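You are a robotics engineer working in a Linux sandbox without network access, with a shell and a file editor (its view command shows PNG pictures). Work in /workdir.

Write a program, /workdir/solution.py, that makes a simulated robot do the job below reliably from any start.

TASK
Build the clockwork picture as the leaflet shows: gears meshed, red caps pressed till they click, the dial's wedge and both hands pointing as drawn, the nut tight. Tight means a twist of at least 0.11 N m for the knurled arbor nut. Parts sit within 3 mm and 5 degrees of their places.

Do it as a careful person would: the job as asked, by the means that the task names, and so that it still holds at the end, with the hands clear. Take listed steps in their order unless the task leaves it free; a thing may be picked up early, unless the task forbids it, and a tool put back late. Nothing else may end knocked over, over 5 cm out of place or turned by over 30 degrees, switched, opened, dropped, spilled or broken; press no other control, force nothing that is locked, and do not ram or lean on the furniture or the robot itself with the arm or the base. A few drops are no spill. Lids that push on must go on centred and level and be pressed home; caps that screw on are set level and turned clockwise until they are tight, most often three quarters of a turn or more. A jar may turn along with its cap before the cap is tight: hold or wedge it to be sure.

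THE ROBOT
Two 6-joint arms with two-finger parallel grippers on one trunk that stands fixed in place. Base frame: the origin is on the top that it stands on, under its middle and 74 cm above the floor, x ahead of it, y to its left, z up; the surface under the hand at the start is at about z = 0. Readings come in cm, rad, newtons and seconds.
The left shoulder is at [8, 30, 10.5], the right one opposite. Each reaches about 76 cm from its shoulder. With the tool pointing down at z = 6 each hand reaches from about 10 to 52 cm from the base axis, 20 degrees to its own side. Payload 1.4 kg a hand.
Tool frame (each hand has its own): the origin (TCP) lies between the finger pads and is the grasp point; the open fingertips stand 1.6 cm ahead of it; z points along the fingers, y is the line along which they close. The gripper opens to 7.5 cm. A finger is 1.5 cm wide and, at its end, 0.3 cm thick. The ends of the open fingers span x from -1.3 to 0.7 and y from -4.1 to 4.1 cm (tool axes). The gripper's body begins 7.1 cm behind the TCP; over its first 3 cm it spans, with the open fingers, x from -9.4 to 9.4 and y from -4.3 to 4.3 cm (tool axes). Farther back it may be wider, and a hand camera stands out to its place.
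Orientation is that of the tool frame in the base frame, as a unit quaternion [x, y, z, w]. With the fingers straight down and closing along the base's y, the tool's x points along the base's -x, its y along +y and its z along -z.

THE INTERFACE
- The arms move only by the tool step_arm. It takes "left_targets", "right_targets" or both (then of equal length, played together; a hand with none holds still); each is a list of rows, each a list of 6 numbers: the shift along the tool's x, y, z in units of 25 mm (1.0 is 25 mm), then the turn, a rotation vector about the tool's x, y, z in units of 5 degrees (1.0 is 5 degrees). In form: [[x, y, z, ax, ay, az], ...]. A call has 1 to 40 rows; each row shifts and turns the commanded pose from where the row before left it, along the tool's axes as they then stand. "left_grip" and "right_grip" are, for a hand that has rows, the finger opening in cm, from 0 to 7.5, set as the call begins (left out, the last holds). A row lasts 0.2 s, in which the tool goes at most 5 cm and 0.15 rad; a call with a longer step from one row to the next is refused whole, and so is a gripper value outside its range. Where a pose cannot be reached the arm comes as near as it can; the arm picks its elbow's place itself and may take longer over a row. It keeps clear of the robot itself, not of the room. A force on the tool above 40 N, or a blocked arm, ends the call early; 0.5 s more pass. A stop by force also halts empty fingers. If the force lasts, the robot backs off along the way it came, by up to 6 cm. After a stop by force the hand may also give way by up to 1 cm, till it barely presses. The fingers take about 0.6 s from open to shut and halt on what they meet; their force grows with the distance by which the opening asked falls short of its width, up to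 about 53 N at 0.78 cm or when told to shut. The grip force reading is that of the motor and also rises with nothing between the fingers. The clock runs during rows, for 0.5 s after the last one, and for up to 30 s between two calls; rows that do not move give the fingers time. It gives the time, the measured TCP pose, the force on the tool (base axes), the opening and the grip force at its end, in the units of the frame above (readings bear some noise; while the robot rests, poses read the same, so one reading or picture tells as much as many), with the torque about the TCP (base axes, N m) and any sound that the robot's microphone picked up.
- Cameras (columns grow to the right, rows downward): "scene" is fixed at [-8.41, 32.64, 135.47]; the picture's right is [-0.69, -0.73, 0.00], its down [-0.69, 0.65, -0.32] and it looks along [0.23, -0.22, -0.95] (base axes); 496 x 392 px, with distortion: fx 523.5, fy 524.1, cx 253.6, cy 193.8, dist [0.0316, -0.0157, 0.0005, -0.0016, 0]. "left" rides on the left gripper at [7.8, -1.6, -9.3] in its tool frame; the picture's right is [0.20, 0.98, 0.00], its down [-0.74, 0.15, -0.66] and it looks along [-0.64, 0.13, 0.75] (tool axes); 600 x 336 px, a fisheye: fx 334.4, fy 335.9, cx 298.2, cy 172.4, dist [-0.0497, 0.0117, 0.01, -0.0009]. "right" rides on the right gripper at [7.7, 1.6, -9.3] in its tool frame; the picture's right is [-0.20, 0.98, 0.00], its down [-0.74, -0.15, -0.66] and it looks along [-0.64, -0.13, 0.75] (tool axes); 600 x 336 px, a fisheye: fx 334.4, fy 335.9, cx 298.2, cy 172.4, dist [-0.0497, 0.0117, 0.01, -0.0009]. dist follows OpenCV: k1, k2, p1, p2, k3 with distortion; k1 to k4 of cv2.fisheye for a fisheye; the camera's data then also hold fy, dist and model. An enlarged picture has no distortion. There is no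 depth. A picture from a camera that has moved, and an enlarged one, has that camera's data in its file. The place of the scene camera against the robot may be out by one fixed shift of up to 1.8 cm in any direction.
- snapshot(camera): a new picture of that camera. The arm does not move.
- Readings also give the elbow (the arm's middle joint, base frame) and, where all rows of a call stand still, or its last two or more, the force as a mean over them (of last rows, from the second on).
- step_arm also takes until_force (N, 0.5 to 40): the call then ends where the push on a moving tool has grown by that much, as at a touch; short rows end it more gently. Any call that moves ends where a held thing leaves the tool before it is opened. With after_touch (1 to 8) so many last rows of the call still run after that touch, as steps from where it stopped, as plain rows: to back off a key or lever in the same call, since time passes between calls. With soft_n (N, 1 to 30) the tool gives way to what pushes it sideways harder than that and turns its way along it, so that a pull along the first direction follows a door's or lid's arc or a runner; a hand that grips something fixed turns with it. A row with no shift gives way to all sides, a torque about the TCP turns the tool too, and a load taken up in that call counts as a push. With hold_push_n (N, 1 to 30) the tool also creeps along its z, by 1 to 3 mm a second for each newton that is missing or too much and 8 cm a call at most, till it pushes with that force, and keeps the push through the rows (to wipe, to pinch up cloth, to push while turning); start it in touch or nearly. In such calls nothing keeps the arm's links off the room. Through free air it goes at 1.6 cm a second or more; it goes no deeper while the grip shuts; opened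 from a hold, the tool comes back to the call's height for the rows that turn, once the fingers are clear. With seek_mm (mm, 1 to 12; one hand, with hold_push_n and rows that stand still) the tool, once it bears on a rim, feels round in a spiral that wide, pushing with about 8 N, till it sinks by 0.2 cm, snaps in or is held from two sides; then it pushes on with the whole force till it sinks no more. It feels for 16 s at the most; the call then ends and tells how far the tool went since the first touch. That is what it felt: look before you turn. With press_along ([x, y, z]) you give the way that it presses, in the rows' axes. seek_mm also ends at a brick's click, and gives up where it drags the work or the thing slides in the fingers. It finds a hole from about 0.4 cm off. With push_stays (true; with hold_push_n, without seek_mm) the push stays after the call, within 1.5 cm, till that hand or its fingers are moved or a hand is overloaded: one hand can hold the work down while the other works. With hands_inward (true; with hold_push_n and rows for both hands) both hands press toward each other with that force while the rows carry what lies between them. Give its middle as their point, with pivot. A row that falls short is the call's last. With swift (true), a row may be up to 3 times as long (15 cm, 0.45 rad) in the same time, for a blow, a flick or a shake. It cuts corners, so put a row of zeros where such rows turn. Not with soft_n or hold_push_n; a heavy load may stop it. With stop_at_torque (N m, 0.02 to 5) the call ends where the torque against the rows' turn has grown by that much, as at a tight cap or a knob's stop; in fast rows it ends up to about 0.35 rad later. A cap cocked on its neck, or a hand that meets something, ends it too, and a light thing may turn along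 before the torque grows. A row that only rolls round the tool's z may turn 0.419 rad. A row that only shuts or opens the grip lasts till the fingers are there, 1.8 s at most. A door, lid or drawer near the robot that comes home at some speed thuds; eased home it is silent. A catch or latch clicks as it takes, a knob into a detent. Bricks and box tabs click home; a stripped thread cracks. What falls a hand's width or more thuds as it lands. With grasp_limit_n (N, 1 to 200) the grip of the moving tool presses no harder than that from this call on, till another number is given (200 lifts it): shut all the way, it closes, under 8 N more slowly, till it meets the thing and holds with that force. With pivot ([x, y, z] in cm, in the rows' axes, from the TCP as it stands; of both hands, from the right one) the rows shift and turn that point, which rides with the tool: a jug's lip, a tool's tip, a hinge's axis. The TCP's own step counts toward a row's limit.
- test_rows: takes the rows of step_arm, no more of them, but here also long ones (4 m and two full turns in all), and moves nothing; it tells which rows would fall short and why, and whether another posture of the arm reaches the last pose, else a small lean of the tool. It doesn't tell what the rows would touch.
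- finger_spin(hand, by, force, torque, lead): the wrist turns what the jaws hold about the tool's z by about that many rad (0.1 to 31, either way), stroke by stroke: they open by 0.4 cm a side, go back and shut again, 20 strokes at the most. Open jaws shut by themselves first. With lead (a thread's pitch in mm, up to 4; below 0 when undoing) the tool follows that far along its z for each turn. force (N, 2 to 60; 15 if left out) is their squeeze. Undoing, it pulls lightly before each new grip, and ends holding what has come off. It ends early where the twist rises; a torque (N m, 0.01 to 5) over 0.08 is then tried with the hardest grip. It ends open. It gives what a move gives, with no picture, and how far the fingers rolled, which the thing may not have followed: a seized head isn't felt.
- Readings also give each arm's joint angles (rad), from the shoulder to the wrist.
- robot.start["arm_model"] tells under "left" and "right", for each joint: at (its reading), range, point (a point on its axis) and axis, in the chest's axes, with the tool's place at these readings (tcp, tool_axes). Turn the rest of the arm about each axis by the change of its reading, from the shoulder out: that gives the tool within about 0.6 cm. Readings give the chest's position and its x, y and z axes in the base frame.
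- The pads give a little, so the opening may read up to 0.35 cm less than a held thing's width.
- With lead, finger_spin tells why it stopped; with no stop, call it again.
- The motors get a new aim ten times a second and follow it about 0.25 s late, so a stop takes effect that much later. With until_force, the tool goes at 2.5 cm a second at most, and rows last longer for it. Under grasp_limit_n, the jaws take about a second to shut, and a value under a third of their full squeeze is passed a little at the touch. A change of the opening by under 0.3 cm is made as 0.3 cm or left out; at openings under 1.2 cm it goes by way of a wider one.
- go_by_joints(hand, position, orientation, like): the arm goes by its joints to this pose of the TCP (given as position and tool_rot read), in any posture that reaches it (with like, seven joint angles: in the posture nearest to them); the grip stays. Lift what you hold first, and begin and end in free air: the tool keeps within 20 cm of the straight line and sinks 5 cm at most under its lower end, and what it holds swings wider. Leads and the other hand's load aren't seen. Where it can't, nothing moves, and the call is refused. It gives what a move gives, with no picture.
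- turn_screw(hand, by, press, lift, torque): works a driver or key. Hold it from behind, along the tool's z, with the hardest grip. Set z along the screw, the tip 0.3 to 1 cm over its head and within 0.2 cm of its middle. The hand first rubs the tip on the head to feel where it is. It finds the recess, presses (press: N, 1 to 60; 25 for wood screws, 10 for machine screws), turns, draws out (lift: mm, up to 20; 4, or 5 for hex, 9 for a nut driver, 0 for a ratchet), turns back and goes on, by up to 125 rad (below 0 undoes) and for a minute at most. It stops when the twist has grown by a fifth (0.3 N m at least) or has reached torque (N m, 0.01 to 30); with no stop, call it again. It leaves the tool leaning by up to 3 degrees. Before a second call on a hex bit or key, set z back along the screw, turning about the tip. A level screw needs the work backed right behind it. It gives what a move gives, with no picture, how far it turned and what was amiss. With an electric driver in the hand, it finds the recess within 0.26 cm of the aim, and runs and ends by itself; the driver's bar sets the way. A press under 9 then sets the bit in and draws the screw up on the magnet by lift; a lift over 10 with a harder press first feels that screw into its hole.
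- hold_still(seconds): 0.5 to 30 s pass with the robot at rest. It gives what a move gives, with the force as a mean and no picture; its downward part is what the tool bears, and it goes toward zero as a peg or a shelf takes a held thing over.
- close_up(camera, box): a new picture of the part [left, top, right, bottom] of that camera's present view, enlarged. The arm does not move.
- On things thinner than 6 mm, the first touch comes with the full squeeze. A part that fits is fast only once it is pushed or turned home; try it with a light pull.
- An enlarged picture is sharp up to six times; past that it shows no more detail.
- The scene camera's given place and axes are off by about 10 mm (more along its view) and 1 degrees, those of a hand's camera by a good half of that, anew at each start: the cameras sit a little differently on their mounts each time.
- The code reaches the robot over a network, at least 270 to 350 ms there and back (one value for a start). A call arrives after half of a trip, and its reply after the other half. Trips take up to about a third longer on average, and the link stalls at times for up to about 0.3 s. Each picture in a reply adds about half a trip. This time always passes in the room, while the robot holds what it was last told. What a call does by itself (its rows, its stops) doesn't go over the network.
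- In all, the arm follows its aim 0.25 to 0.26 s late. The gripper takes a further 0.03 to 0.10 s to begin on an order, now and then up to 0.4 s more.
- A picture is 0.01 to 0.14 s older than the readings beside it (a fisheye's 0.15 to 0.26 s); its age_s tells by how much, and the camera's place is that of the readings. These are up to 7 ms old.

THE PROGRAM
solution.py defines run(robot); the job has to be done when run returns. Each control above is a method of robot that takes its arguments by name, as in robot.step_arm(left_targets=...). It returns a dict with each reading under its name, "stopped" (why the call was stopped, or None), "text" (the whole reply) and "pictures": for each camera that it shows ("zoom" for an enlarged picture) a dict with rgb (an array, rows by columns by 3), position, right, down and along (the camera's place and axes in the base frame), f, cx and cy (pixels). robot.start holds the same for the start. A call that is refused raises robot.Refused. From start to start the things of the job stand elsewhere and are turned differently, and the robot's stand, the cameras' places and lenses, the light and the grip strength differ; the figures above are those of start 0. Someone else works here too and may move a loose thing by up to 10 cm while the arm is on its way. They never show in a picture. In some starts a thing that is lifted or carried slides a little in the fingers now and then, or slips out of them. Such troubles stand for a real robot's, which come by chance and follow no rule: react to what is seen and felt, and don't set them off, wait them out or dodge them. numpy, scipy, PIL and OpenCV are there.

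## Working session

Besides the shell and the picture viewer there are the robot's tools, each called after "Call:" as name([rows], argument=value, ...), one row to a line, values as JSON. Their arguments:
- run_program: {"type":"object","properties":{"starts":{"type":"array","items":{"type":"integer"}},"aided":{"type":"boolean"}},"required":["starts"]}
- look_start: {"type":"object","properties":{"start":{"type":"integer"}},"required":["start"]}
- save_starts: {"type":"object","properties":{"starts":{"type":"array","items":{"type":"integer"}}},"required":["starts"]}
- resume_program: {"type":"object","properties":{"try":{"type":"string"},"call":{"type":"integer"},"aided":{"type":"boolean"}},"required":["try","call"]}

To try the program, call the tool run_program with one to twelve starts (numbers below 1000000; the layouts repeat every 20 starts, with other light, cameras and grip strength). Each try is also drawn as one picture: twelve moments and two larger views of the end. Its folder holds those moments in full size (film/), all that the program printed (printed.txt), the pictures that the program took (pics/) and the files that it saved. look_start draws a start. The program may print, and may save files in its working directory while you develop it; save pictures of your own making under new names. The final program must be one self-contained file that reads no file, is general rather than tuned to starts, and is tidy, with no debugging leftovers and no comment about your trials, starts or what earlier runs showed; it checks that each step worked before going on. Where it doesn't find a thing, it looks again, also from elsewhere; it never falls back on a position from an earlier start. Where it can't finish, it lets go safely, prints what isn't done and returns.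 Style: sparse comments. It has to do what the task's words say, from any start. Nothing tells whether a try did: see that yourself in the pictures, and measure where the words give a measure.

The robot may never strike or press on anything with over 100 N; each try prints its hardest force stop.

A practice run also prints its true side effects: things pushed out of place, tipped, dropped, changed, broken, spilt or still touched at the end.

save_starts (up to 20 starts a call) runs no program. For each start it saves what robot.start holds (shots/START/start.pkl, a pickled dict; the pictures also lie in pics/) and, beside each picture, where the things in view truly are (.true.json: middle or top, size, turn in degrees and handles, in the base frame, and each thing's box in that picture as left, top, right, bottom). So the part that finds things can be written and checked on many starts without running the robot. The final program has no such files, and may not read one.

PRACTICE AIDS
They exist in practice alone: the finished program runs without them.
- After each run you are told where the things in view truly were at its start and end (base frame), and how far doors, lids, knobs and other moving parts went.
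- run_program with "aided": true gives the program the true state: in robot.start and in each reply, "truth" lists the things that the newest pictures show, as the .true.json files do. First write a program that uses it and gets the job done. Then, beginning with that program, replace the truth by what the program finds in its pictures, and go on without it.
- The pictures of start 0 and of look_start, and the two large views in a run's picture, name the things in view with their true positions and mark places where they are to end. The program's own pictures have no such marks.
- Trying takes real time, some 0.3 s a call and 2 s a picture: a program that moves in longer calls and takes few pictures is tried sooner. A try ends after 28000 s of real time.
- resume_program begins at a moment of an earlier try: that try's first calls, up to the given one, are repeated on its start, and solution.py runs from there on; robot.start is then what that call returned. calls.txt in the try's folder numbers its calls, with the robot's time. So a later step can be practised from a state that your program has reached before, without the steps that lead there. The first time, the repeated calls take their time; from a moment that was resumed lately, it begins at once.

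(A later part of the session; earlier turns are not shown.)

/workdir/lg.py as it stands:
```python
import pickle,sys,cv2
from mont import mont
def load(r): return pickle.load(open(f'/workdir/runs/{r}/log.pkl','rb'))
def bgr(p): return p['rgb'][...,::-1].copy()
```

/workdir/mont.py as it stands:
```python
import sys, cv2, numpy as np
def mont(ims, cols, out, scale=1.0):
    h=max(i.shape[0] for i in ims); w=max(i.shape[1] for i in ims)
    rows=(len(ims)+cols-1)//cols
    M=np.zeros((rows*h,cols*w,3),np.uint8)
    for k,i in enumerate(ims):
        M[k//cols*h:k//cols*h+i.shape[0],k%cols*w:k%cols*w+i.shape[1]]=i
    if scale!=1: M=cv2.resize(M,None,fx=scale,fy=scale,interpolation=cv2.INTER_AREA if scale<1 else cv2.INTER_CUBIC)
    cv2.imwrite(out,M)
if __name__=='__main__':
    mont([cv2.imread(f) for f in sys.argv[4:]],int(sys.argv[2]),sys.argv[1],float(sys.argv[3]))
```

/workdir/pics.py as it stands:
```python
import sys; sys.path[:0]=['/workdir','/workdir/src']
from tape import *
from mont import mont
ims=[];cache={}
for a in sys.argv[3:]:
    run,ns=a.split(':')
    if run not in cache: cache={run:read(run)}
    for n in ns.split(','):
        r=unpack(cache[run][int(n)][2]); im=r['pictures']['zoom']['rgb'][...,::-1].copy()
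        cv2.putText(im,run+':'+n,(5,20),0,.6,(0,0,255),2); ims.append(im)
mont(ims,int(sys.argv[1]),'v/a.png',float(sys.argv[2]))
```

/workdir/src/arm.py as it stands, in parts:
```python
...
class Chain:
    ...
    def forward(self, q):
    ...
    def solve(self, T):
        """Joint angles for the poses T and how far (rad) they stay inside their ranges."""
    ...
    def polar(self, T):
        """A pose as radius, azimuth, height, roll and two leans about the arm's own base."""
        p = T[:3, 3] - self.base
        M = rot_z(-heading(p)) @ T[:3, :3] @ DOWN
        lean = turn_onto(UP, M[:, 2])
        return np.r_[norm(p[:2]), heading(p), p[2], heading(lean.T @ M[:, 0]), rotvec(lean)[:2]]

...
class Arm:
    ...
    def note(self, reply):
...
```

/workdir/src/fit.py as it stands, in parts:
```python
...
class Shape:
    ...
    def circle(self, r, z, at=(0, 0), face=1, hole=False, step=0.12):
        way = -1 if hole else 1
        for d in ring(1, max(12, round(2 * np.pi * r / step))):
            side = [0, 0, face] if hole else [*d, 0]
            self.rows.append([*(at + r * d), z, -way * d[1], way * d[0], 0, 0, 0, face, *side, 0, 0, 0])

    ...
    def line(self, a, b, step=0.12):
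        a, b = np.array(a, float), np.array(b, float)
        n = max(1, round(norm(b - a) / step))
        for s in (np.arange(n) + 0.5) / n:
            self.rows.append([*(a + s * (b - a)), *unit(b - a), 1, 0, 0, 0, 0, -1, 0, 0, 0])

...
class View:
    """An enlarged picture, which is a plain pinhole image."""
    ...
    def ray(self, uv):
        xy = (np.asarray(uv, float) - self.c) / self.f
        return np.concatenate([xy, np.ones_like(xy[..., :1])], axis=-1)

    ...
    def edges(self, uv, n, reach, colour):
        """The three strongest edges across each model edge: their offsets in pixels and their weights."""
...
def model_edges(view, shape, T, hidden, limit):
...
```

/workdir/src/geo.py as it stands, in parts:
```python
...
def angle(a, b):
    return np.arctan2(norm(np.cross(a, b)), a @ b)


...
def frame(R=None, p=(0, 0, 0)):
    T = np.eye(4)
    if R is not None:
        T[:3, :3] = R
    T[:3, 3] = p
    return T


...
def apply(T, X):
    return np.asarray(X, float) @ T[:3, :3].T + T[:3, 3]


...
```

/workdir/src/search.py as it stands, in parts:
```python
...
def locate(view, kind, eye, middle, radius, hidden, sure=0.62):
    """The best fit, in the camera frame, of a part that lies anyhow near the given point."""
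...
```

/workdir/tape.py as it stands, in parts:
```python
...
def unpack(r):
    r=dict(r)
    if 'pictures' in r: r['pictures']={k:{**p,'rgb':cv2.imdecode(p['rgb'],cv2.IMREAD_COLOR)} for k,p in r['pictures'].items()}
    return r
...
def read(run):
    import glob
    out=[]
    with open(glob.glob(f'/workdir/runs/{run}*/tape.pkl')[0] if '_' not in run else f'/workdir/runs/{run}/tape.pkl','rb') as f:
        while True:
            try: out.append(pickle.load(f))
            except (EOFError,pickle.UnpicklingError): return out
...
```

View /workdir/start0/pics/000_scene.png

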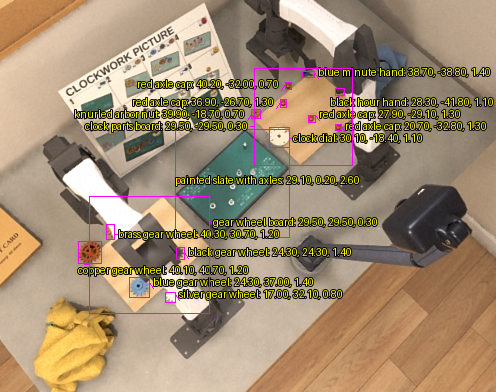

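```bash
cd /workdir && awk '$1>=133 && $1<=160' runs/012_start1009/log.txt | cut -c1-260
```

```text
133 inspect black gear 0.70 167.12 [-0.00 -0.03 0.01] [0.05 0.20 0.10]
133 ===== blue gear
133 choose blue gear [(112, 'l', False), (52, 'l', True)]
134    step left 40 [10.83 41.20 6.26] F [0.50 0.80 1.10] 3.46   t=232
135 look blue gear 0.89 319.18 [10.64 41.67 1.01] [-0.15 0.72 0.41] 0.42
135 choose blue gear [(80, 'l', False), (21, 'l', True)]
136    step left 4 [10.96 41.48 4.42] F [1.20 1.40 9.30] 3.44   t=234
137 look blue gear 0.89 305.65 [10.52 41.69 0.90] [-0.12 0.02 -0.11] 0.12
138    step left 8 [11.40 41.69 4.26] F [2.00 0.50 4.30] 3.46 stopped in row 4 (left hand): touch (hand on the robot's body)  t=236
139    step left 2 [11.43 41.73 4.32] F [1.70 -0.40 0.00] 3.46   t=238
139 grasp miss [0.89 -0.22 -1.84] 3.16
139 SETBACK the fingers do not get round the blue gear
139 choose blue gear [(66, 'l', False), (6, 'l', True)]
140    step left 7 [10.16 41.57 6.58] F [1.20 0.00 0.90] 3.46   t=240
141 look blue gear 0.90 330.14 [10.67 41.74 1.01] [0.15 0.05 0.11] 0.33
141 choose blue gear [(83, 'l', False), (23, 'l', True)]
142    step left 4 [10.74 41.89 4.35] F [0.60 0.30 1.70] 3.46   t=243
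143 look blue gear 0.88 309.80 [10.63 41.63 1.03] [-0.03 -0.11 0.02] 0.29
144    step left 7 [10.96 42.53 3.56] F [1.40 -0.50 3.00] 3.46 stopped in row 5 (left hand): touch (hand on the robot's body)  t=245
145    step left 2 [10.94 42.55 3.60] F [1.50 0.90 0.00] 3.44   t=247
145 grasp miss [-0.05 -0.97 -0.99] 2.64
145 SETBACK the fingers do not get round the blue gear
145 choose blue gear [(77, 'l', False), (18, 'l', True)]
146    step left 8 [10.57 41.56 6.70] F [0.20 1.00 0.70] 3.46   t=249
147 look blue gear 0.90 330.68 [10.69 41.73 1.01] [0.06 0.10 -0.02] 0.37
147 choose blue gear [(86, 'l', False), (26, 'l', True)]
148    step left 4 [10.66 41.92 4.37] F [0.20 1.20 3.30] 3.44   t=252
149 look blue gear 0.88 310.28 [10.57 41.66 0.99] [-0.13 -0.07 -0.02] 0.07
150    step left 6 [10.94 42.55 3.44] F [0.10 0.40 -0.70] 3.46 stopped in row 5 (left hand): touch (hand on the robot's body)  t=254
151    step left 2 [10.87 42.50 3.62] F [0.40 -0.10 -1.40] 3.46   t=256
151 grasp miss [-0.04 -0.89 -1.06] 2.08
151 SETBACK the fingers do not get round the blue gear
151 choose blue gear [(71, 'l', False), (11, 'l', True)]
152    step left 8 [10.63 41.30 6.61] F [0.20 0.00 -0.20] 3.46   t=258
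153 look blue gear 0.90 324.90 [10.86 42.01 1.01] [0.29 0.35 0.03] 0.40
153 choose blue gear [(74, 'l', False), (14, 'l', True)]
154    step left 5 [10.62 42.06 4.28] F [-0.60 0.60 1.40] 3.46   t=261
155 look blue gear 0.85 298.57 [10.80 41.94 1.02] [-0.06 -0.07 0.00] 0.31
156    step left 7 [10.85 42.14 2.66] F [1.30 -0.80 1.20] 3.46   t=264
156 grasp miss [-0.05 -0.19 -0.06] 0.30
157    step left 4 [10.83 42.05 2.59] F [0.17 0.46 0.47] 1.63   t=266
158    step left 4 [10.87 42.13 4.16] F [-0.40 -0.80 -1.90] 1.63   t=268
159 load blue gear 0.83 211.06 [-0.03 -0.00 2.36] d [-0.09 -0.00 -0.08] [-0.25 -0.10 -0.12] axis [-0.10 -0.25]
160    step left 37 [24.51 8.84 8.20] F [0.50 -0.30 -0.90] 1.58   t=277
```

```bash
cd /workdir && grep -v 'learn' runs/012_start3001/log.txt | cut -c1-200 | head -90
```

```text
1    step right 8 [26.25 -36.37 13.07] F [0.37 -0.58 0.47] 7.50   t=2
2    step left 12 [22.93 13.08 15.92] F [0.76 -1.44 0.86] 7.50   t=6
3 fingers 0.85 [-0.61 -0.33 0.28]
4    step left 4 [22.91 13.17 15.86] F [0.99 -1.16 0.57] 0.00   t=8
5 slate 0.74 669.84
6    step left 11 [32.22 17.54 12.32] F [0.19 -0.15 0.86] 0.00   t=12
7 slate 0.75 678.16
8    step left 15 [18.83 6.24 11.66] F [0.14 0.15 -0.11] 0.00   t=17
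9 slate 0.77 692.82
10    step left 15 [26.07 36.29 12.84] F [0.49 0.27 0.36] 0.00   t=22
11    step right 12 [22.86 -12.77 15.93] F [-1.36 -0.97 -1.52] 7.50   t=25
12 fingers 0.78 [0.38 -0.46 -0.41]
13    step right 4 [22.83 -12.85 15.89] F [0.22 0.38 0.24] 0.00   t=28
14 slate 0.67 602.89
15    step right 11 [32.06 -17.86 11.97] F [0.25 -0.17 0.29] 0.00   t=32
16 slate 0.00 0
17    step right 15 [18.96 -6.30 12.09] F [-0.57 -0.51 -0.35] 0.00   t=36
18 slate 0.70 545.66
19    step right 11 [15.12 -9.85 15.99] F [-0.50 -1.40 -1.70] 0.00   t=40
20 slate 0.00 0
21    step right 10 [26.73 -22.48 15.97] F [-1.70 -0.40 -0.50] 0.00   t=43
22 slate 0.00 0
23    step right 8 [27.18 -35.70 16.07] F [-1.20 -0.10 -0.10] 0.00   t=47
24 slate 0.00 0
25    step right 14 [22.06 -7.29 14.23] F [0.17 0.84 0.51] 0.00   t=51
27 scan cap [20.76 -23.31 1.20] 0.85 111.75 [20.79 -23.76 -0.08] 0.29
28 scan cap [29.39 -8.81 1.20] 0.76 100.91 [29.39 -8.80 0.40] 1.48
29 scan cap [21.01 -30.81 1.20] 0.88 106.02 [21.11 -31.47 -0.09] 0.06
30 scan cap [22.01 -7.81 1.20] 0.77 99.93 [21.95 -7.81 0.31] 1.62
31 scan cap [31.39 -28.31 1.20] 0.87 113.69 [31.44 -28.30 0.38] 0.18
31 wide dial [35.76 -6.44 1.20] 0.81 293.58
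31 scan dial [35.41 -6.62 0.94] 0.81 293.58 [35.42 -6.71 0.50] 11.55
32    step right 7 [30.81 -17.34 13.80] F [1.58 0.38 1.01] 0.00   t=58
34 scan minute hand [29.99 -19.72 1.20] 0.79 179.04 [30.00 -19.73 0.48] 1.65
35 scan nut [39.74 -22.85 1.20] 0.81 120.66 [39.58 -22.69 0.49] 0.90
36    step right 7 [33.99 -30.43 14.07] F [-0.27 -0.20 -0.36] 0.00   t=62
38 scan cap [29.85 -28.16 1.20] 0.75 95.77 [29.79 -28.18 0.22] 0.63
39 scan hour hand [25.23 -38.16 1.20] 0.20 45.87 [25.46 -37.82 1.81] 38.12
40    step right 5 [32.69 -37.54 14.03] F [0.23 -0.61 0.63] 0.00   t=66
42 scan cap [19.64 -31.20 1.20] 0.84 110.27 [19.19 -31.19 -0.16] 1.47
43 scan hour hand [24.77 -37.95 1.20] 0.20 45.44 [24.94 -37.49 1.53] 38.58
43 ===== dial
43 choose dial [(62, 'l', False), (4, 'l', True), (63, 'r', False), (7, 'r', True)]
44    step left 24 [35.00 -5.54 6.20] F [0.80 -2.90 0.10] 7.45   t=74
45 look dial 0.20 59.78 [33.16 -6.99 1.17] [-2.25 -0.36 0.23] 22.21
45 SETBACK the dial is not where it was
46    step left 24 [26.57 36.20 12.87] F [1.17 0.23 0.64] 7.45   t=83
47    step right 15 [23.96 -4.40 14.10] F [-1.03 -0.50 -0.55] 0.00   t=87
48 wide dial [34.98 -5.62 1.20] 0.82 224.68
48 scan dial [35.54 -6.68 1.08] 0.82 224.68 [35.54 -6.78 0.64] 12.27
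48 choose dial [(62, 'l', False), (4, 'l', True), (64, 'r', False), (8, 'r', True)]
49    step right 16 [26.45 -36.39 13.06] F [1.35 -0.38 0.88] 0.00   t=92
50    step left 23 [35.66 -5.22 6.14] F [1.70 -2.10 1.20] 7.45   t=97
51 look dial 0.21 61.00 [33.25 -6.87 1.32] [-2.29 -0.19 0.24] 21.31
51 SETBACK the dial is not where it was
52    step left 24 [26.31 35.91 13.04] F [0.86 0.59 0.12] 7.45   t=105
53    step right 16 [23.54 -4.99 14.10] F [0.08 0.57 0.19] 0.00   t=110
54 wide dial [35.00 -5.80 1.20] 0.80 243.98
54 scan dial [35.43 -6.66 1.06] 0.80 243.98 [35.43 -6.75 0.62] 11.70
54 choose dial [(62, 'l', False), (4, 'l', True), (63, 'r', False), (7, 'r', True)]
55    step right 16 [26.06 -35.85 13.04] F [0.72 -0.38 0.10] 0.00   t=115
56    step left 23 [35.27 -5.33 5.83] F [1.70 -2.60 0.80] 7.45   t=120
57 look dial 0.25 71.03 [33.06 -7.05 1.10] [-2.36 -0.39 0.04] 17.68
57 SETBACK the dial is not where it was
58    step left 24 [26.62 36.27 12.83] F [0.95 0.52 0.62] 7.45   t=129
59    step right 16 [23.61 -4.61 14.47] F [-1.36 -0.98 -1.20] 0.00   t=133
60 wide dial [35.13 -5.63 1.20] 0.81 226.58
60 scan dial [35.48 -6.64 1.08] 0.81 226.58 [35.48 -6.74 0.64] 12.02
60 choose dial [(62, 'l', False), (4, 'l', True), (64, 'r', False), (7, 'r', True)]
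61    step right 16 [26.00 -36.33 13.43] F [0.92 -0.54 0.29] 0.00   t=138
62    step left 23 [35.57 -5.45 6.01] F [1.00 -2.60 1.20] 7.45   t=143
63 look dial 0.20 58.43 [33.21 -6.88 1.32] [-2.27 -0.24 0.24] 20.87
63 SETBACK the dial is not where it was
64    step left 24 [26.56 36.42 12.78] F [1.06 0.43 0.62] 7.45   t=152
65    step right 16 [23.57 -4.25 14.13] F [-1.59 -1.39 -0.75] 0.00   t=156
66 wide dial [35.01 -5.63 1.20] 0.81 214.75
66 scan dial [35.52 -6.67 1.08] 0.81 214.75 [35.52 -6.77 0.64] 12.60
66 choose dial [(62, 'l', False), (4, 'l', True), (64, 'r', False), (8, 'r', True)]
67    step right 16 [25.55 -36.50 13.13] F [0.75 -0.32 0.05] 0.00   t=162
68    step left 23 [35.41 -5.61 6.16] F [1.90 -3.00 0.30] 7.45   t=167
69 look dial 0.21 60.41 [33.23 -6.82 1.37] [-2.29 -0.15 0.29] 21.00
69 SETBACK the dial is not where it was
69 FAILED dial
70    step left 25 [26.54 36.11 12.57] F [0.92 0.58 0.57] 7.45   t=176
```

```bash
cd /workdir && python pics.py 3 0.5 012_start3001:14,16,20,22,45,47,48 2>&1 | tail -3; python - <<'E'
import sys; sys.path[:0]=['/workdir','/workdir/src']
from tape import *
c=read('012_start3001')
for i in range(44,49): print(i,c[i][0],{k:v for k,v in c[i][1].items() if 'targets' not in k})
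from job import *
c=read('012_start1009')
a=Arm(type('R',(),{'start':unpack(c[0][2])})(),'left')
for i in (136,138,142,144,148,150,154,156):
    a.note(c[i][2]); print(i,a.chain.polar(a.tool).round(2),a.joints.round(2), (a.eye[:3,3]-a.chain.base).round(1))
print(c[138][2]['text'])
E
```

```text
    r=unpack(cache[run][int(n)][2]); im=r['pictures']['zoom']['rgb'][...,::-1].copy()
                                        ~~~~~~~~~~~~~^^^^^^^^
KeyError: 'zoom'
44 step_arm {'left_grip': 7.5}
45 close_up {'camera': 'left', 'box': [228.9640512500622, 6.450221825634543, 405.7334840368578, 183.21965461243013]}
46 step_arm {}
47 step_arm {'right_grip': 0.0}
48 close_up {'camera': 'right', 'box': [75.0, 0.0, 525.0, 168.0]}
136 [14.52  1.14  5.    1.81 -0.07 -0.09] [-1.57 -0.57  2.55  1.1   1.47  1.39] [13.  12.8 15. ]
138 [14.88  1.12  4.89  1.82 -0.08 -0.12] [-1.56 -0.57  2.56  1.08  1.45  1.4 ] [13.2 12.8 15.1]
142 [14.8   1.16  4.88  1.6  -0.03 -0.1 ] [-1.52 -0.53  2.53  1.07  1.5   1.24] [13.  11.4 14.6]
144 [15.48  1.17  4.17  1.6  -0.04 -0.14] [-1.54 -0.53  2.56  1.    1.48  1.23] [13.  11.8 13.9]
148 [14.81  1.17  4.92  1.59 -0.04 -0.11] [-1.54 -0.55  2.53  1.06  1.5   1.23] [12.9 11.5 14.6]
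150 [15.49  1.17  4.04  1.59 -0.04 -0.13] [-1.53 -0.53  2.56  0.99  1.49  1.23] [13.1 11.8 13.8]
154 [14.92  1.17  4.75  1.45 -0.04 -0.09] [-1.52 -0.49  2.51  1.05  1.5   1.11] [12.7 10.7 14.4]
156 [15.1   1.16  3.14  1.46 -0.04 -0.1 ] [-1.5  -0.47  2.57  0.96  1.5   1.12] [12.9 10.6 12.7]
time: 236.4
left_position: [12.45, 43.4, 4.89]
left_tool_rot: [0.993, -0.098, 0.056, -0.041]
left_contact_force: [2.0, 0.5, 4.3]
left_torque: [-0.14, 0.16, -0.04]
left_opening: 3.46
left_finger_force: 0.1
left_joint angles: [-1.557, -0.571, 0.0, 2.557, 1.082, 1.454, 1.395]
left_elbow: [5.8, 17.69, 32.69]
right_position: [24.52, -35.94, 13.17]
right_tool_rot: [0.144, 0.989, 0.007, -0.039]
right_contact_force: [-0.2, -0.9, 1.5]
right_torque: [0.02, -0.01, 0.0]
right_opening: 0.0
right_finger_force: 42.2
right_joint angles: [-0.309, -0.056, 0.0, 1.871, 1.407, 1.569, -0.017]
right_elbow: [6.52, -30.19, 36.9]
left joints allow a turn about the tool's z of: [1.571, -0.349]
chest position: [-0.01, -0.01, 10.51]
chest axes: [[1.0, 0.0, 0.0], [0.0, 1.0, 0.0], [0.0, 0.0, 1.0]]
stopped in row 4 (left hand): the force on the tool changed by as much as was asked (hand on the robot's body); the commanded pose now lies on the row's line, as far along as the tool got
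```

```bash
cd /workdir && python - <<'E'
import sys; sys.path[:0]=['/workdir','/workdir/src']
from tape import *
from job import *
np.set_printoptions(precision=2,suppress=True)
c=read('012_start1009')
a=Arm(type('R',(),{'start':unpack(c[0][2])})(),'left')
print(a.chain.base, a.chain.at, a.chain.range, a.chain.axes, a.chain.points, a.chain.home, sep='\n')
for i in (0,136,138,156):
    a.note(c[i][2]); print(i,a.reading, a.chain.forward(a.joints)[0],a.joints, a.chain.solve(a.reading))
E
python pics.py 3 0.5 012_start3001:14,16,20,22,45,48
```

```text
[ 5.99 29.99  0.  ]
[0.   0.43 1.37 1.34 1.57 0.01]
[[-2.58  3.02]
 [-1.54  2.06]
 [ 0.03  3.05]
 [-1.54  1.54]
 [ 0.03  3.11]
 [-2.06  2.06]]
[[ 0.    0.   -1.  ]
 [ 0.    1.    0.  ]
 [ 0.    1.    0.  ]
 [ 0.    1.    0.  ]
 [ 1.   -0.    0.01]
 [-0.01  0.    1.  ]]
[[ 5.99 29.99  6.42]
 [ 7.99 29.98 10.51]
 [18.95 29.93 34.53]
 [44.17 29.83 34.92]
 [48.19 29.82 27.56]
 [44.27 29.82 23.99]]
[[-1.   -0.    0.01 39.99]
 [-0.    1.   -0.   29.76]
 [-0.01 -0.   -1.   10.86]
 [ 0.    0.    0.    1.  ]]
0 [[-1.   -0.    0.01 40.  ]
 [-0.    1.   -0.   29.76]
 [-0.01 -0.   -1.   10.85]
 [ 0.    0.    0.    1.  ]] [[-1.   -0.01  0.01 40.  ]
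 [-0.01  1.   -0.   29.79]
 [-0.01 -0.   -1.   10.87]
 [ 0.    0.    0.    1.  ]] [0.   0.43 1.37 1.34 1.57 0.01] (array([0.  , 0.43, 1.37, 1.34, 1.57, 0.01]), array(0.2))
136 [[ 0.98 -0.19  0.1  12.  ]
 [-0.19 -0.98  0.06 43.21]
 [ 0.09 -0.07 -0.99  5.  ]
 [ 0.    0.    0.    1.  ]] [[ 0.98 -0.18  0.1  11.98]
 [-0.19 -0.98  0.06 43.21]
 [ 0.09 -0.07 -0.99  5.03]
 [ 0.    0.    0.    1.  ]] [-1.57 -0.57  2.55  1.1   1.47  1.39] (array([-1.56, -0.57,  2.55,  1.1 ,  1.47,  1.39]), array(0.43))
138 [[ 0.97 -0.19  0.12 12.45]
 [-0.2  -0.98  0.07 43.4 ]
 [ 0.1  -0.09 -0.99  4.89]
 [ 0.    0.    0.    1.  ]] [[ 0.98 -0.19  0.12 12.41]
 [-0.2  -0.98  0.07 43.42]
 [ 0.1  -0.09 -0.99  4.93]
 [ 0.    0.    0.    1.  ]] [-1.56 -0.57  2.56  1.08  1.45  1.4 ] (array([-1.56, -0.57,  2.56,  1.08,  1.45,  1.39]), array(0.46))
156 [[ 0.86 -0.5   0.07 12.02]
 [-0.5  -0.86  0.07 43.83]
 [ 0.02 -0.1  -0.99  3.14]
 [ 0.    0.    0.    1.  ]] [[ 0.86 -0.5   0.07 12.02]
 [-0.5  -0.86  0.07 43.84]
 [ 0.03 -0.1  -0.99  3.14]
 [ 0.    0.    0.    1.  ]] [-1.5  -0.47  2.57  0.96  1.5   1.12] (array([-1.5 , -0.47,  2.57,  0.97,  1.5 ,  1.12]), array(0.49))
```

View /workdir/v/a.png

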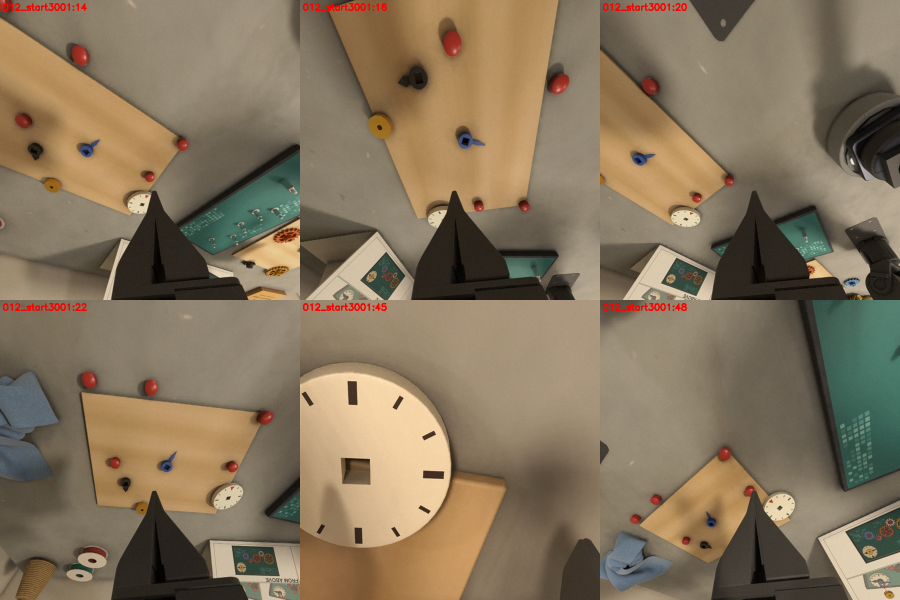

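```bash
cd /workdir && grep -n 'halfway' runs/012_start2000/log.txt | head -3; awk '/halfway/{f=1} f' runs/012_start2000/log.txt | grep -v learn | cut -c1-190 | head -60; grep -B14 -m1 halfway runs/012_start2000/log.txt | cut -c1-190
```

```text
199:130 halfway 150.06 False 997 114.73 [23.02 -1.59 1.86 1.59 0.70 0.01]
201:132 halfway 150.06 False 1175 114.45 [23.02 -1.59 1.86 1.59 0.70 0.01]
220:145 halfway 79.64 False 1175 81.04 [22.99 -1.60 1.66 -1.54 0.17 0.01]
130 halfway 150.06 False 997 114.73 [23.02 -1.59 1.86 1.59 0.70 0.01]
131    step right 27 [5.53 -53.00 8.94] F [-0.43 -1.02 0.18] 1.47   t=203
132 halfway 150.06 False 1175 114.45 [23.02 -1.59 1.86 1.59 0.70 0.01]
133 free 0.88 [0.19 0.02 0.81] [-31.19 -0.44]
133 load cap 0.85 77.74 [0.19 0.02 0.81] d [-0.00 -0.00 0.01] [0.00 -0.00 0.00] axis [-28.59 -0.00]
134    step right 5 [5.68 -52.89 3.06] F [0.10 0.50 0.60] 1.47   t=206
135    step right 10 [5.73 -52.95 2.16] F [-2.10 0.10 1.50] 1.47 stopped in row 8 (right hand): touch  t=209
136    step right 4 [5.71 -53.03 2.18] F [0.29 0.66 0.52] 2.56   t=210
137    step right 5 [5.76 -53.24 4.60] F [0.30 0.10 -0.10] 2.56   t=212
137 choose cap [(143, 'r', False)]
138    step right 13 [7.59 -52.89 6.47] F [0.00 -1.20 0.70] 2.88   t=216
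139 look cap 0.69 128.51 [6.25 -53.23 1.21] [-0.52 -0.30 0.02] 91.78
139 choose cap [(144, 'r', False)]
140    step right 4 [6.78 -53.09 3.95] F [0.70 0.00 0.40] 2.88   t=218
141 look cap 0.71 129.08 [6.16 -53.17 1.13] [-0.09 0.06 -0.08] 92.02
142    step right 7 [6.22 -53.14 2.20] F [2.50 0.20 4.50] 2.86   t=221
142 grasp miss [0.06 0.03 0.06] 0.37
143    step right 4 [6.21 -53.34 2.19] F [1.75 -0.04 4.39] 1.45   t=222
144    step right 4 [6.49 -53.20 3.73] F [0.40 -0.70 0.30] 1.45   t=224
145 free 0.84 [0.60 0.02 0.99] [-56.42 -0.86]
145 load cap 0.73 85.31 [0.61 0.03 0.98] d [0.08 0.03 -0.21] [-0.00 0.00 0.00] axis [-56.36 -0.00]
145 halfway 79.64 False 1175 81.04 [22.99 -1.60 1.66 -1.54 0.17 0.01]
146    step right 37 [5.23 -52.99 8.62] F [-0.17 -1.16 0.22] 1.45   t=233
147 halfway 79.64 False 1297 81.29 [22.99 -1.60 1.66 -1.54 0.17 0.01]
148 free 0.85 [0.60 0.02 0.99] [-56.41 -0.80]
148 load cap 0.75 88.84 [0.61 0.03 0.98] d [-0.00 0.00 -0.00] [-0.00 0.00 0.00] axis [-56.36 -0.00]
149    step right 5 [5.30 -52.68 3.12] F [0.30 0.00 0.60] 1.45   t=237
150    step right 11 [5.21 -53.01 2.13] F [-1.50 0.30 3.20] 1.45 stopped in row 8 (right hand): touch  t=239
151    step right 4 [5.26 -52.69 2.19] F [-1.27 1.36 2.07] 2.65   t=241
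152    step right 5 [5.15 -52.84 4.50] F [0.80 0.10 -0.60] 2.65   t=242
152 choose cap [(126, 'r', False)]
153    step right 9 [3.03 -52.81 5.82] F [0.00 -0.30 0.40] 2.65   t=245
154 look cap 0.56 67.36 [5.52 -52.79 1.07] [0.23 0.25 -0.21] 84.28
154 choose cap [(117, 'r', False)]
155    step right 4 [3.78 -52.90 3.68] F [-0.90 -0.90 1.10] 2.65   t=248
156 look cap 0.44 55.68 [5.54 -52.80 1.00] [0.03 -0.01 -0.07] 84.00
156 SETBACK the cap is not where it was
157    step right 16 [14.44 -51.37 13.94] F [-0.17 -0.54 0.31] 0.00   t=252
159 scan cap [5.84 -51.66 1.20] 0.83 80.31 [6.13 -53.01 1.16] 84.34
160 scan cap [16.21 -63.91 1.20] 0.07 9.39 [16.40 -63.72 0.20] 23.21
161 scan cap [9.46 -70.79 1.20] 0.17 22.18 [8.23 -69.89 1.90] 91.80
162 scan cap [19.34 -70.16 1.20] 0.18 23.71 [20.06 -68.73 0.75] 29.33
162 choose cap [(118, 'r', False)]
163    step right 14 [2.48 -52.82 5.46] F [0.30 -0.70 0.40] 2.79   t=259
164 look cap 0.58 78.99 [5.56 -52.80 0.95] [0.12 0.21 -0.28] 84.76
164 choose cap [(119, 'r', False)]
165    step right 4 [3.98 -52.89 3.48] F [-0.40 0.50 1.00] 2.79   t=261
166 look cap 0.36 44.82 [5.58 -52.84 1.03] [0.03 -0.04 0.07] 83.98
166 SETBACK the cap is not where it was
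167    step right 16 [14.38 -51.25 14.09] F [-0.27 -0.39 -0.01] 0.00   t=266
169 scan cap [5.69 -51.56 1.20] 0.34 24.93 [6.45 -53.08 2.51] 98.05
170 scan cap [16.19 -64.06 1.20] 0.08 9.80 [16.33 -64.02 -0.19] 21.45
171 scan cap [19.31 -70.31 1.20] 0.19 25.31 [20.06 -69.02 0.48] 29.25
172 scan cap [9.31 -70.81 1.20] 0.17 22.51 [7.84 -69.66 2.12] 90.92
173    step right 27 [11.11 -52.33 14.15] F [0.33 -1.26 0.66] 0.00   t=275
175 scan cap [17.65 -42.96 1.20] 0.24 30.42 [17.58 -42.52 2.04] 90.97
176 scan cap [24.65 -48.96 1.20] 0.21 27.79 [24.18 -49.54 0.36] 22.40
177 scan cap [23.27 -58.83 1.20] 0.35 43.92 [23.10 -58.92 0.52] 89.84
178 scan cap [6.52 -69.46 1.20] 0.15 19.04 [6.06 -69.98 0.42] 22.27
179 scan cap [15.77 -48.58 1.20] 0.30 30.13 [17.15 -48.79 0.38] 29.15
121 ===== cap
121 choose cap [(215, 'r', False)]
122    step right 38 [13.41 -44.11 5.21] F [-0.60 0.00 0.20] 2.88   t=187
123 look cap 0.95 122.42 [15.21 -42.16 0.74] [0.21 -0.33 0.28] 178.57
123 choose cap [(215, 'r', False)]
124    step right 3 [14.42 -43.28 3.49] F [-0.10 -0.30 -0.10] 2.88   t=189
125 look cap 0.93 120.27 [15.27 -42.11 0.74] [0.07 0.06 0.00] 177.98
126    step right 7 [15.10 -42.61 2.17] F [-0.50 0.60 0.40] 2.88   t=191
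126 grasp miss [0.18 0.12 -0.13] 0.25
127    step right 2 [15.07 -42.67 2.06] F [0.20 0.90 0.90] 2.88   t=193
128    step right 4 [15.10 -42.69 2.03] F [-0.10 0.62 0.00] 1.47   t=194
129    step right 4 [14.77 -43.57 3.36] F [0.50 -0.70 -1.40] 1.47   t=196
130 free 0.89 [0.18 0.02 0.82] [-30.62 0.15]
130 load cap 0.83 76.61 [0.19 0.02 0.79] d [-0.05 0.02 -0.04] [0.00 -0.00 0.00] axis [-28.59 -0.00]
130 halfway 150.06 False 997 114.73 [23.02 -1.59 1.86 1.59 0.70 0.01]
```

```bash
cd /workdir && grep -B12 -m1 halfway runs/012_start2004/log.txt | cut -c1-190; awk '/halfway/{f=1} f' runs/012_start2004/log.txt | grep -v learn | cut -c1-190 | head -40
```

```text
66    step left 11 [26.13 36.33 13.23] F [0.27 0.76 -0.01] 2.62   t=120
67    step right 17 [13.91 -12.14 5.34] F [0.40 1.20 0.50] 2.81   t=124
68 look cap 0.84 148.76 [16.25 -10.55 0.83] [-0.09 -0.24 0.21] 177.65
68 choose cap [(223, 'l', False), (217, 'r', False)]
69    step right 4 [15.31 -11.66 3.52] F [-0.30 -0.30 0.30] 2.81   t=127
70 look cap 0.78 139.80 [16.32 -10.41 0.80] [0.07 0.14 -0.04] 177.67
71    step right 7 [15.88 -10.81 2.00] F [-0.10 0.60 1.10] 2.81   t=129
71 grasp miss [-0.05 0.02 0.05] 0.36
72    step right 4 [15.84 -10.78 1.96] F [-0.51 -0.44 0.14] 1.48   t=131
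73    step right 4 [15.19 -11.27 3.47] F [0.30 -0.70 -0.80] 1.48   t=133
74 free 0.77 [-0.22 0.01 0.61] [28.87 -0.08]
74 load cap 0.77 91.34 [-0.21 0.01 0.60] d [0.03 0.01 -0.14] [0.00 -0.00 -0.00] axis [28.96 -0.00]
74 halfway 149.64 False 762 115.13 [23.42 0.89 1.72 1.56 -0.70 0.01]
74 halfway 149.64 False 762 115.13 [23.42 0.89 1.72 1.56 -0.70 0.01]
75    step right 27 [20.83 -11.91 8.56] F [-0.54 -0.65 -0.29] 1.48   t=140
76 halfway 149.64 False 771 115.21 [23.42 0.89 1.72 1.56 -0.70 0.01]
77 free 0.77 [-0.22 0.00 0.61] [28.98 -0.12]
77 load cap 0.77 91.22 [-0.22 0.00 0.61] d [-0.00 -0.00 0.01] [0.00 0.00 -0.00] axis [28.96 -0.00]
78    step right 5 [20.74 -11.98 3.02] F [0.10 -0.60 0.60] 1.48   t=144
79    step right 10 [20.85 -12.00 2.59] F [-0.20 -1.50 0.60] 1.48 stopped in row 6 (right hand): touch  t=146
80    step right 4 [20.84 -12.04 2.63] F [-0.32 0.35 0.95] 2.58   t=147
81    step right 5 [20.94 -11.95 5.03] F [-0.40 -0.40 -0.20] 2.58   t=149
81 choose cap [(160, 'l', False), (127, 'r', False)]
82    step right 40 [23.47 -14.06 10.52] F [-0.30 0.20 0.60] 2.89   t=158
83    step right 5 [23.39 -14.18 6.43] F [-0.50 0.00 0.50] 2.89   t=160
84 look cap 0.66 81.01 [21.22 -11.88 1.30] [-0.31 0.70 -0.46] 87.24
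84 choose cap [(160, 'l', False), (126, 'r', False)]
85    step right 4 [22.32 -12.60 3.93] F [-0.60 0.40 1.20] 2.89   t=162
86 look cap 0.63 76.50 [21.15 -11.81 1.26] [-0.07 0.08 -0.04] 86.68
87    step right 7 [21.50 -12.13 2.40] F [0.60 -0.80 1.20] 2.89   t=165
87 grasp miss [0.01 -0.03 -0.04] 0.30
88    step right 4 [21.47 -12.14 2.39] F [-0.03 -0.13 0.44] 1.48   t=167
89    step right 4 [22.12 -12.57 3.87] F [0.30 0.10 -0.20] 1.48   t=169
90 free 0.76 [0.48 -0.01 1.57] [-50.80 -1.29]
90 load cap 0.34 34.98 [0.50 0.02 1.53] d [-0.02 0.02 -0.05] [0.00 0.00 -0.00] axis [-49.72 0.00]
90 SETBACK the cap is not seen in the fingers
90 halfway 60.21 True 771 9.80 [22.97 0.88 1.93 -0.36 -0.21 -0.57]
91    step right 24 [20.49 -12.40 8.55] F [0.59 0.88 0.70] 1.48   t=176
92 halfway 60.21 True 806 10.04 [22.97 0.88 1.93 -0.36 -0.21 -0.57]
93 free 0.75 [0.75 0.04 1.18] [-50.67 -1.00]
93 load cap 0.40 50.66 [0.73 0.11 1.18] d [0.21 0.11 -0.40] [0.00 0.00 -0.00] axis [-49.72 0.00]
```

```bash
cd /workdir && python pics.py 4 0.45 012_start2000:139,141,145,154,156,166 012_start2004:86,90
```

```text
(no output)
```

View /workdir/v/a.png

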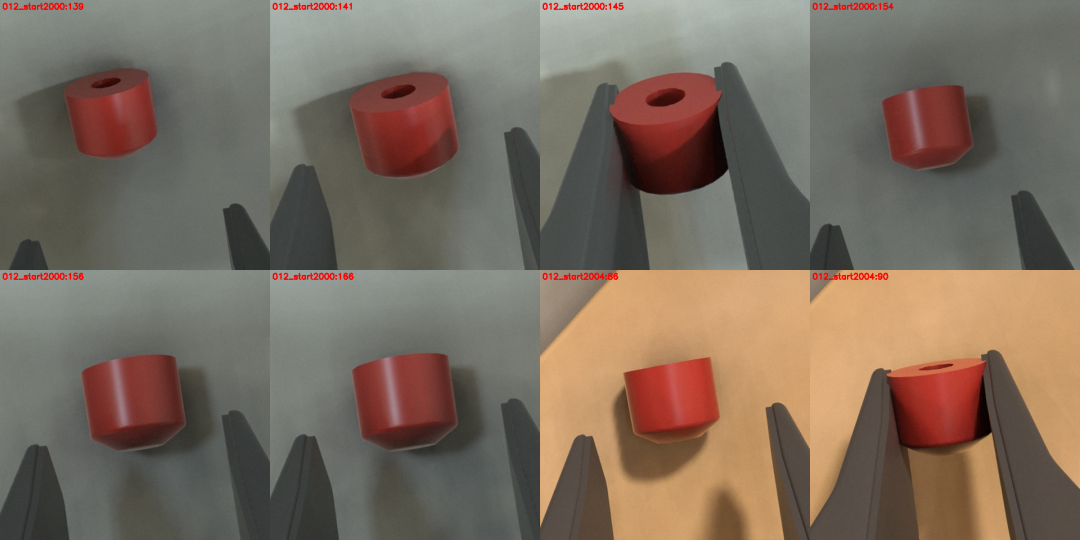

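```bash
cd /workdir && cat dv.py mont.py; cat > o_cap.py <<'E'
import sys; sys.path[:0]=['/workdir','/workdir/src']
from tape import *
from job import *
from mont import mont
ims=[]
for run,ns in (('012_start2000',(139,141,154,156,166)),('012_start2004',(86,))):
    c=read(run)
    for n in ns:
        p=unpack(c[n][2])['pictures']['zoom']; v=View(p)
        eye=frame(np.c_[p['right'],p['down'],p['along']],p['position'])
        r,g=v.fine[...,0],v.fine[...,1]; m=(r-g)/(r+g+5)>0.33
        uv=np.argwhere(m).mean(0)[::-1]; d=v.f*1.0/np.sqrt(m.sum()/2.2)
        P=v.ray(uv)*d
        f=locate(v,CAP,eye,apply(eye,P),0.6,None,0.9)
        print(run,n,f.score,f.count,v.f/f.T[2,3],angle((eye@f.T)[:3,2],UP)/DEG)
        X,uv,nn,_=model_edges(v,CAP.shape,f.T,None,900)
        im=p['rgb'][...,::-1].copy(); c0=uv.mean(0).astype(int)
        im=cv2.resize(im,None,fx=2,fy=2)
        for u in uv: cv2.circle(im,tuple((2*u+0.5).round().astype(int)),1,(0,255,0),-1)
        ims.append(cv2.getRectSubPix(im,(640,640),tuple(map(float,2*c0))))
mont(ims,3,'v/a.png',0.65)
E
python o_cap.py
```

```text
import sys; sys.path.insert(0,'/workdir/src')
from lg import *
from fit import *
def draw(view,shape,T,hidden=None,im=None,col=(0,255,255),k=1):
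    if im is None: im=cv2.resize(view.rgb[...,::-1],None,fx=k,fy=k,interpolation=cv2.INTER_CUBIC)
    X,uv,n,C=model_edges(view,shape,T,hidden,5000)
    for u in uv: cv2.circle(im,tuple(np.round(((u+.5)*k-.5)*16).astype(int)),10,col,-1,cv2.LINE_AA,4)
    return im
def camT(p): return frame(np.linalg.svd(np.c_[p['right'],p['down'],p['along']])[0]@np.linalg.svd(np.c_[p['right'],p['down'],p['along']])[2],p['position'])
def ortho(view,T,x0,x1,y0,y1,res,z=0):
    xs=np.arange(x0,x1,res)+res/2; ys=np.arange(y1,y0,-res)-res/2
    G=np.stack(np.broadcast_arrays(xs[None],ys[:,None],z),-1)
    return view.sample(view.project(apply(T,G)),view.rgb)
import sys, cv2, numpy as np
def mont(ims, cols, out, scale=1.0):
    h=max(i.shape[0] for i in ims); w=max(i.shape[1] for i in ims)
    rows=(len(ims)+cols-1)//cols
    M=np.zeros((rows*h,cols*w,3),np.uint8)
    for k,i in enumerate(ims):
        M[k//cols*h:k//cols*h+i.shape[0],k%cols*w:k%cols*w+i.shape[1]]=i
    if scale!=1: M=cv2.resize(M,None,fx=scale,fy=scale,interpolation=cv2.INTER_AREA if scale<1 else cv2.INTER_CUBIC)
    cv2.imwrite(out,M)
if __name__=='__main__':
    mont([cv2.imread(f) for f in sys.argv[4:]],int(sys.argv[2]),sys.argv[1],float(sys.argv[3]))
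012_start2000 139 0.32075404617621894 43.30179623378956 104.74431614413533 96.62989977559768
012_start2000 141 0.2698959464273258 34.5466811426977 113.43675924982928 89.90638872522435
012_start2000 154 0.541659115393173 66.62407119336028 116.08398785228341 81.76560984462543
012_start2000 156 0.3102141133296439 37.84612182621655 113.2918391576955 95.61719780276907
012_start2000 166 0.29988024262065793 38.384671055444215 109.99813116334991 92.24660359038211
012_start2004 86 0.6258059229924462 76.34832260507844 123.8892298734921 89.10092969195325
```

View /workdir/v/a.png

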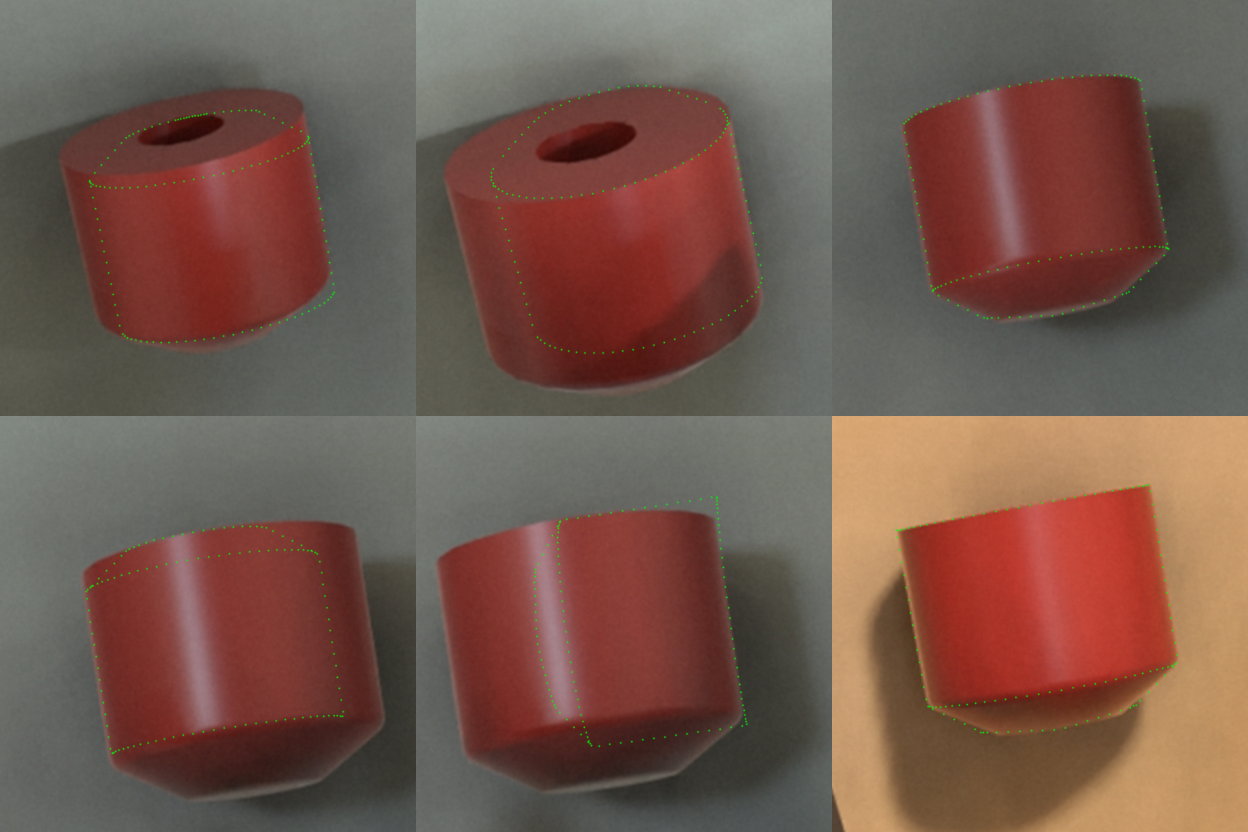

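```bash
cd /workdir && cat > o_cap.py <<'E'
import sys; sys.path[:0]=['/workdir','/workdir/src']
from tape import *
from job import *
from mont import mont
ims=[]
for run,ns in (('012_start2000',(139,141,154,156,166)),('012_start2004',(86,))):
    c=read(run)
    for n in ns:
        p=unpack(c[n][2])['pictures']['zoom']; v=View(p)
        eye=frame(np.c_[p['right'],p['down'],p['along']],p['position'])
        r,g=v.fine[...,0],v.fine[...,1]; m=(r-g)/(r+g+5)>0.25
        uv=np.argwhere(m).mean(0)[::-1]; d=v.f*1.0/np.sqrt(m.sum()/2.2)
        f=max((locate(v,CAP,eye,apply(eye,v.ray(uv)*d*s),0.6,None,0.9) for s in (0.85,0.92,1,1.08)),key=lambda f:f.score)
        X,uv,nn,C=model_edges(v,CAP.shape,f.T,None,900)
        o,w=v.edges(uv,nn,6,C); k=(w*np.exp(-.5*(o/3)**2)).argmax(1); o=o[np.arange(len(k)),k]; w=w[np.arange(len(k)),k]
        print(run,n,'%.2f'%f.score,v.f/f.T[2,3],angle((eye@f.T)[:3,2],UP)/DEG,'w',w.mean().round(2),'grain',v.grain,[(w*np.exp(-.5*(o/s)**2)).mean().round(2) for s in (1,1.5,2,3)])
        im=p['rgb'][...,::-1].copy(); c0=uv.mean(0).astype(int)
        im=cv2.resize(im,None,fx=2,fy=2)
        for u,ww,oo,q in zip(uv,w,o,nn):
            cv2.circle(im,tuple((2*u+0.5).round().astype(int)),2,(0,int(255*ww),int(255*(1-ww))),-1)
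            cv2.line(im,tuple((2*u+0.5).round().astype(int)),tuple((2*(u+4*oo*q)+0.5).round().astype(int)),(255,255,0),1)
        ims.append(cv2.getRectSubPix(im,(640,640),tuple(map(float,2*c0))))
mont(ims,3,'v/a.png',0.65)
E
python o_cap.py
```

```text
012_start2000 139 0.69 119.71099423901997 90.55864196103525 w 0.9 grain 0.7355003356933594 [np.float64(0.72), np.float64(0.79), np.float64(0.83), np.float64(0.86)]
012_start2000 141 0.69 139.2810788271963 90.82583936541194 w 0.9 grain 0.7759037017822266 [np.float64(0.67), np.float64(0.75), np.float64(0.79), np.float64(0.84)]
012_start2000 154 0.54 115.986784208054 81.84530002203054 w 0.8 grain 0.7420406341552734 [np.float64(0.56), np.float64(0.63), np.float64(0.68), np.float64(0.73)]
012_start2000 156 0.41 126.13027545195118 14.924536093141409 w 0.66 grain 0.7797603607177734 [np.float64(0.37), np.float64(0.44), np.float64(0.48), np.float64(0.54)]
012_start2000 166 0.53 134.2038061680533 81.2742842056193 w 0.82 grain 0.7899627685546875 [np.float64(0.54), np.float64(0.64), np.float64(0.7), np.float64(0.76)]
012_start2004 86 0.64 123.82173829434134 89.4374680203132 w 0.89 grain 0.8300399780273438 [np.float64(0.64), np.float64(0.72), np.float64(0.77), np.float64(0.82)]
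```

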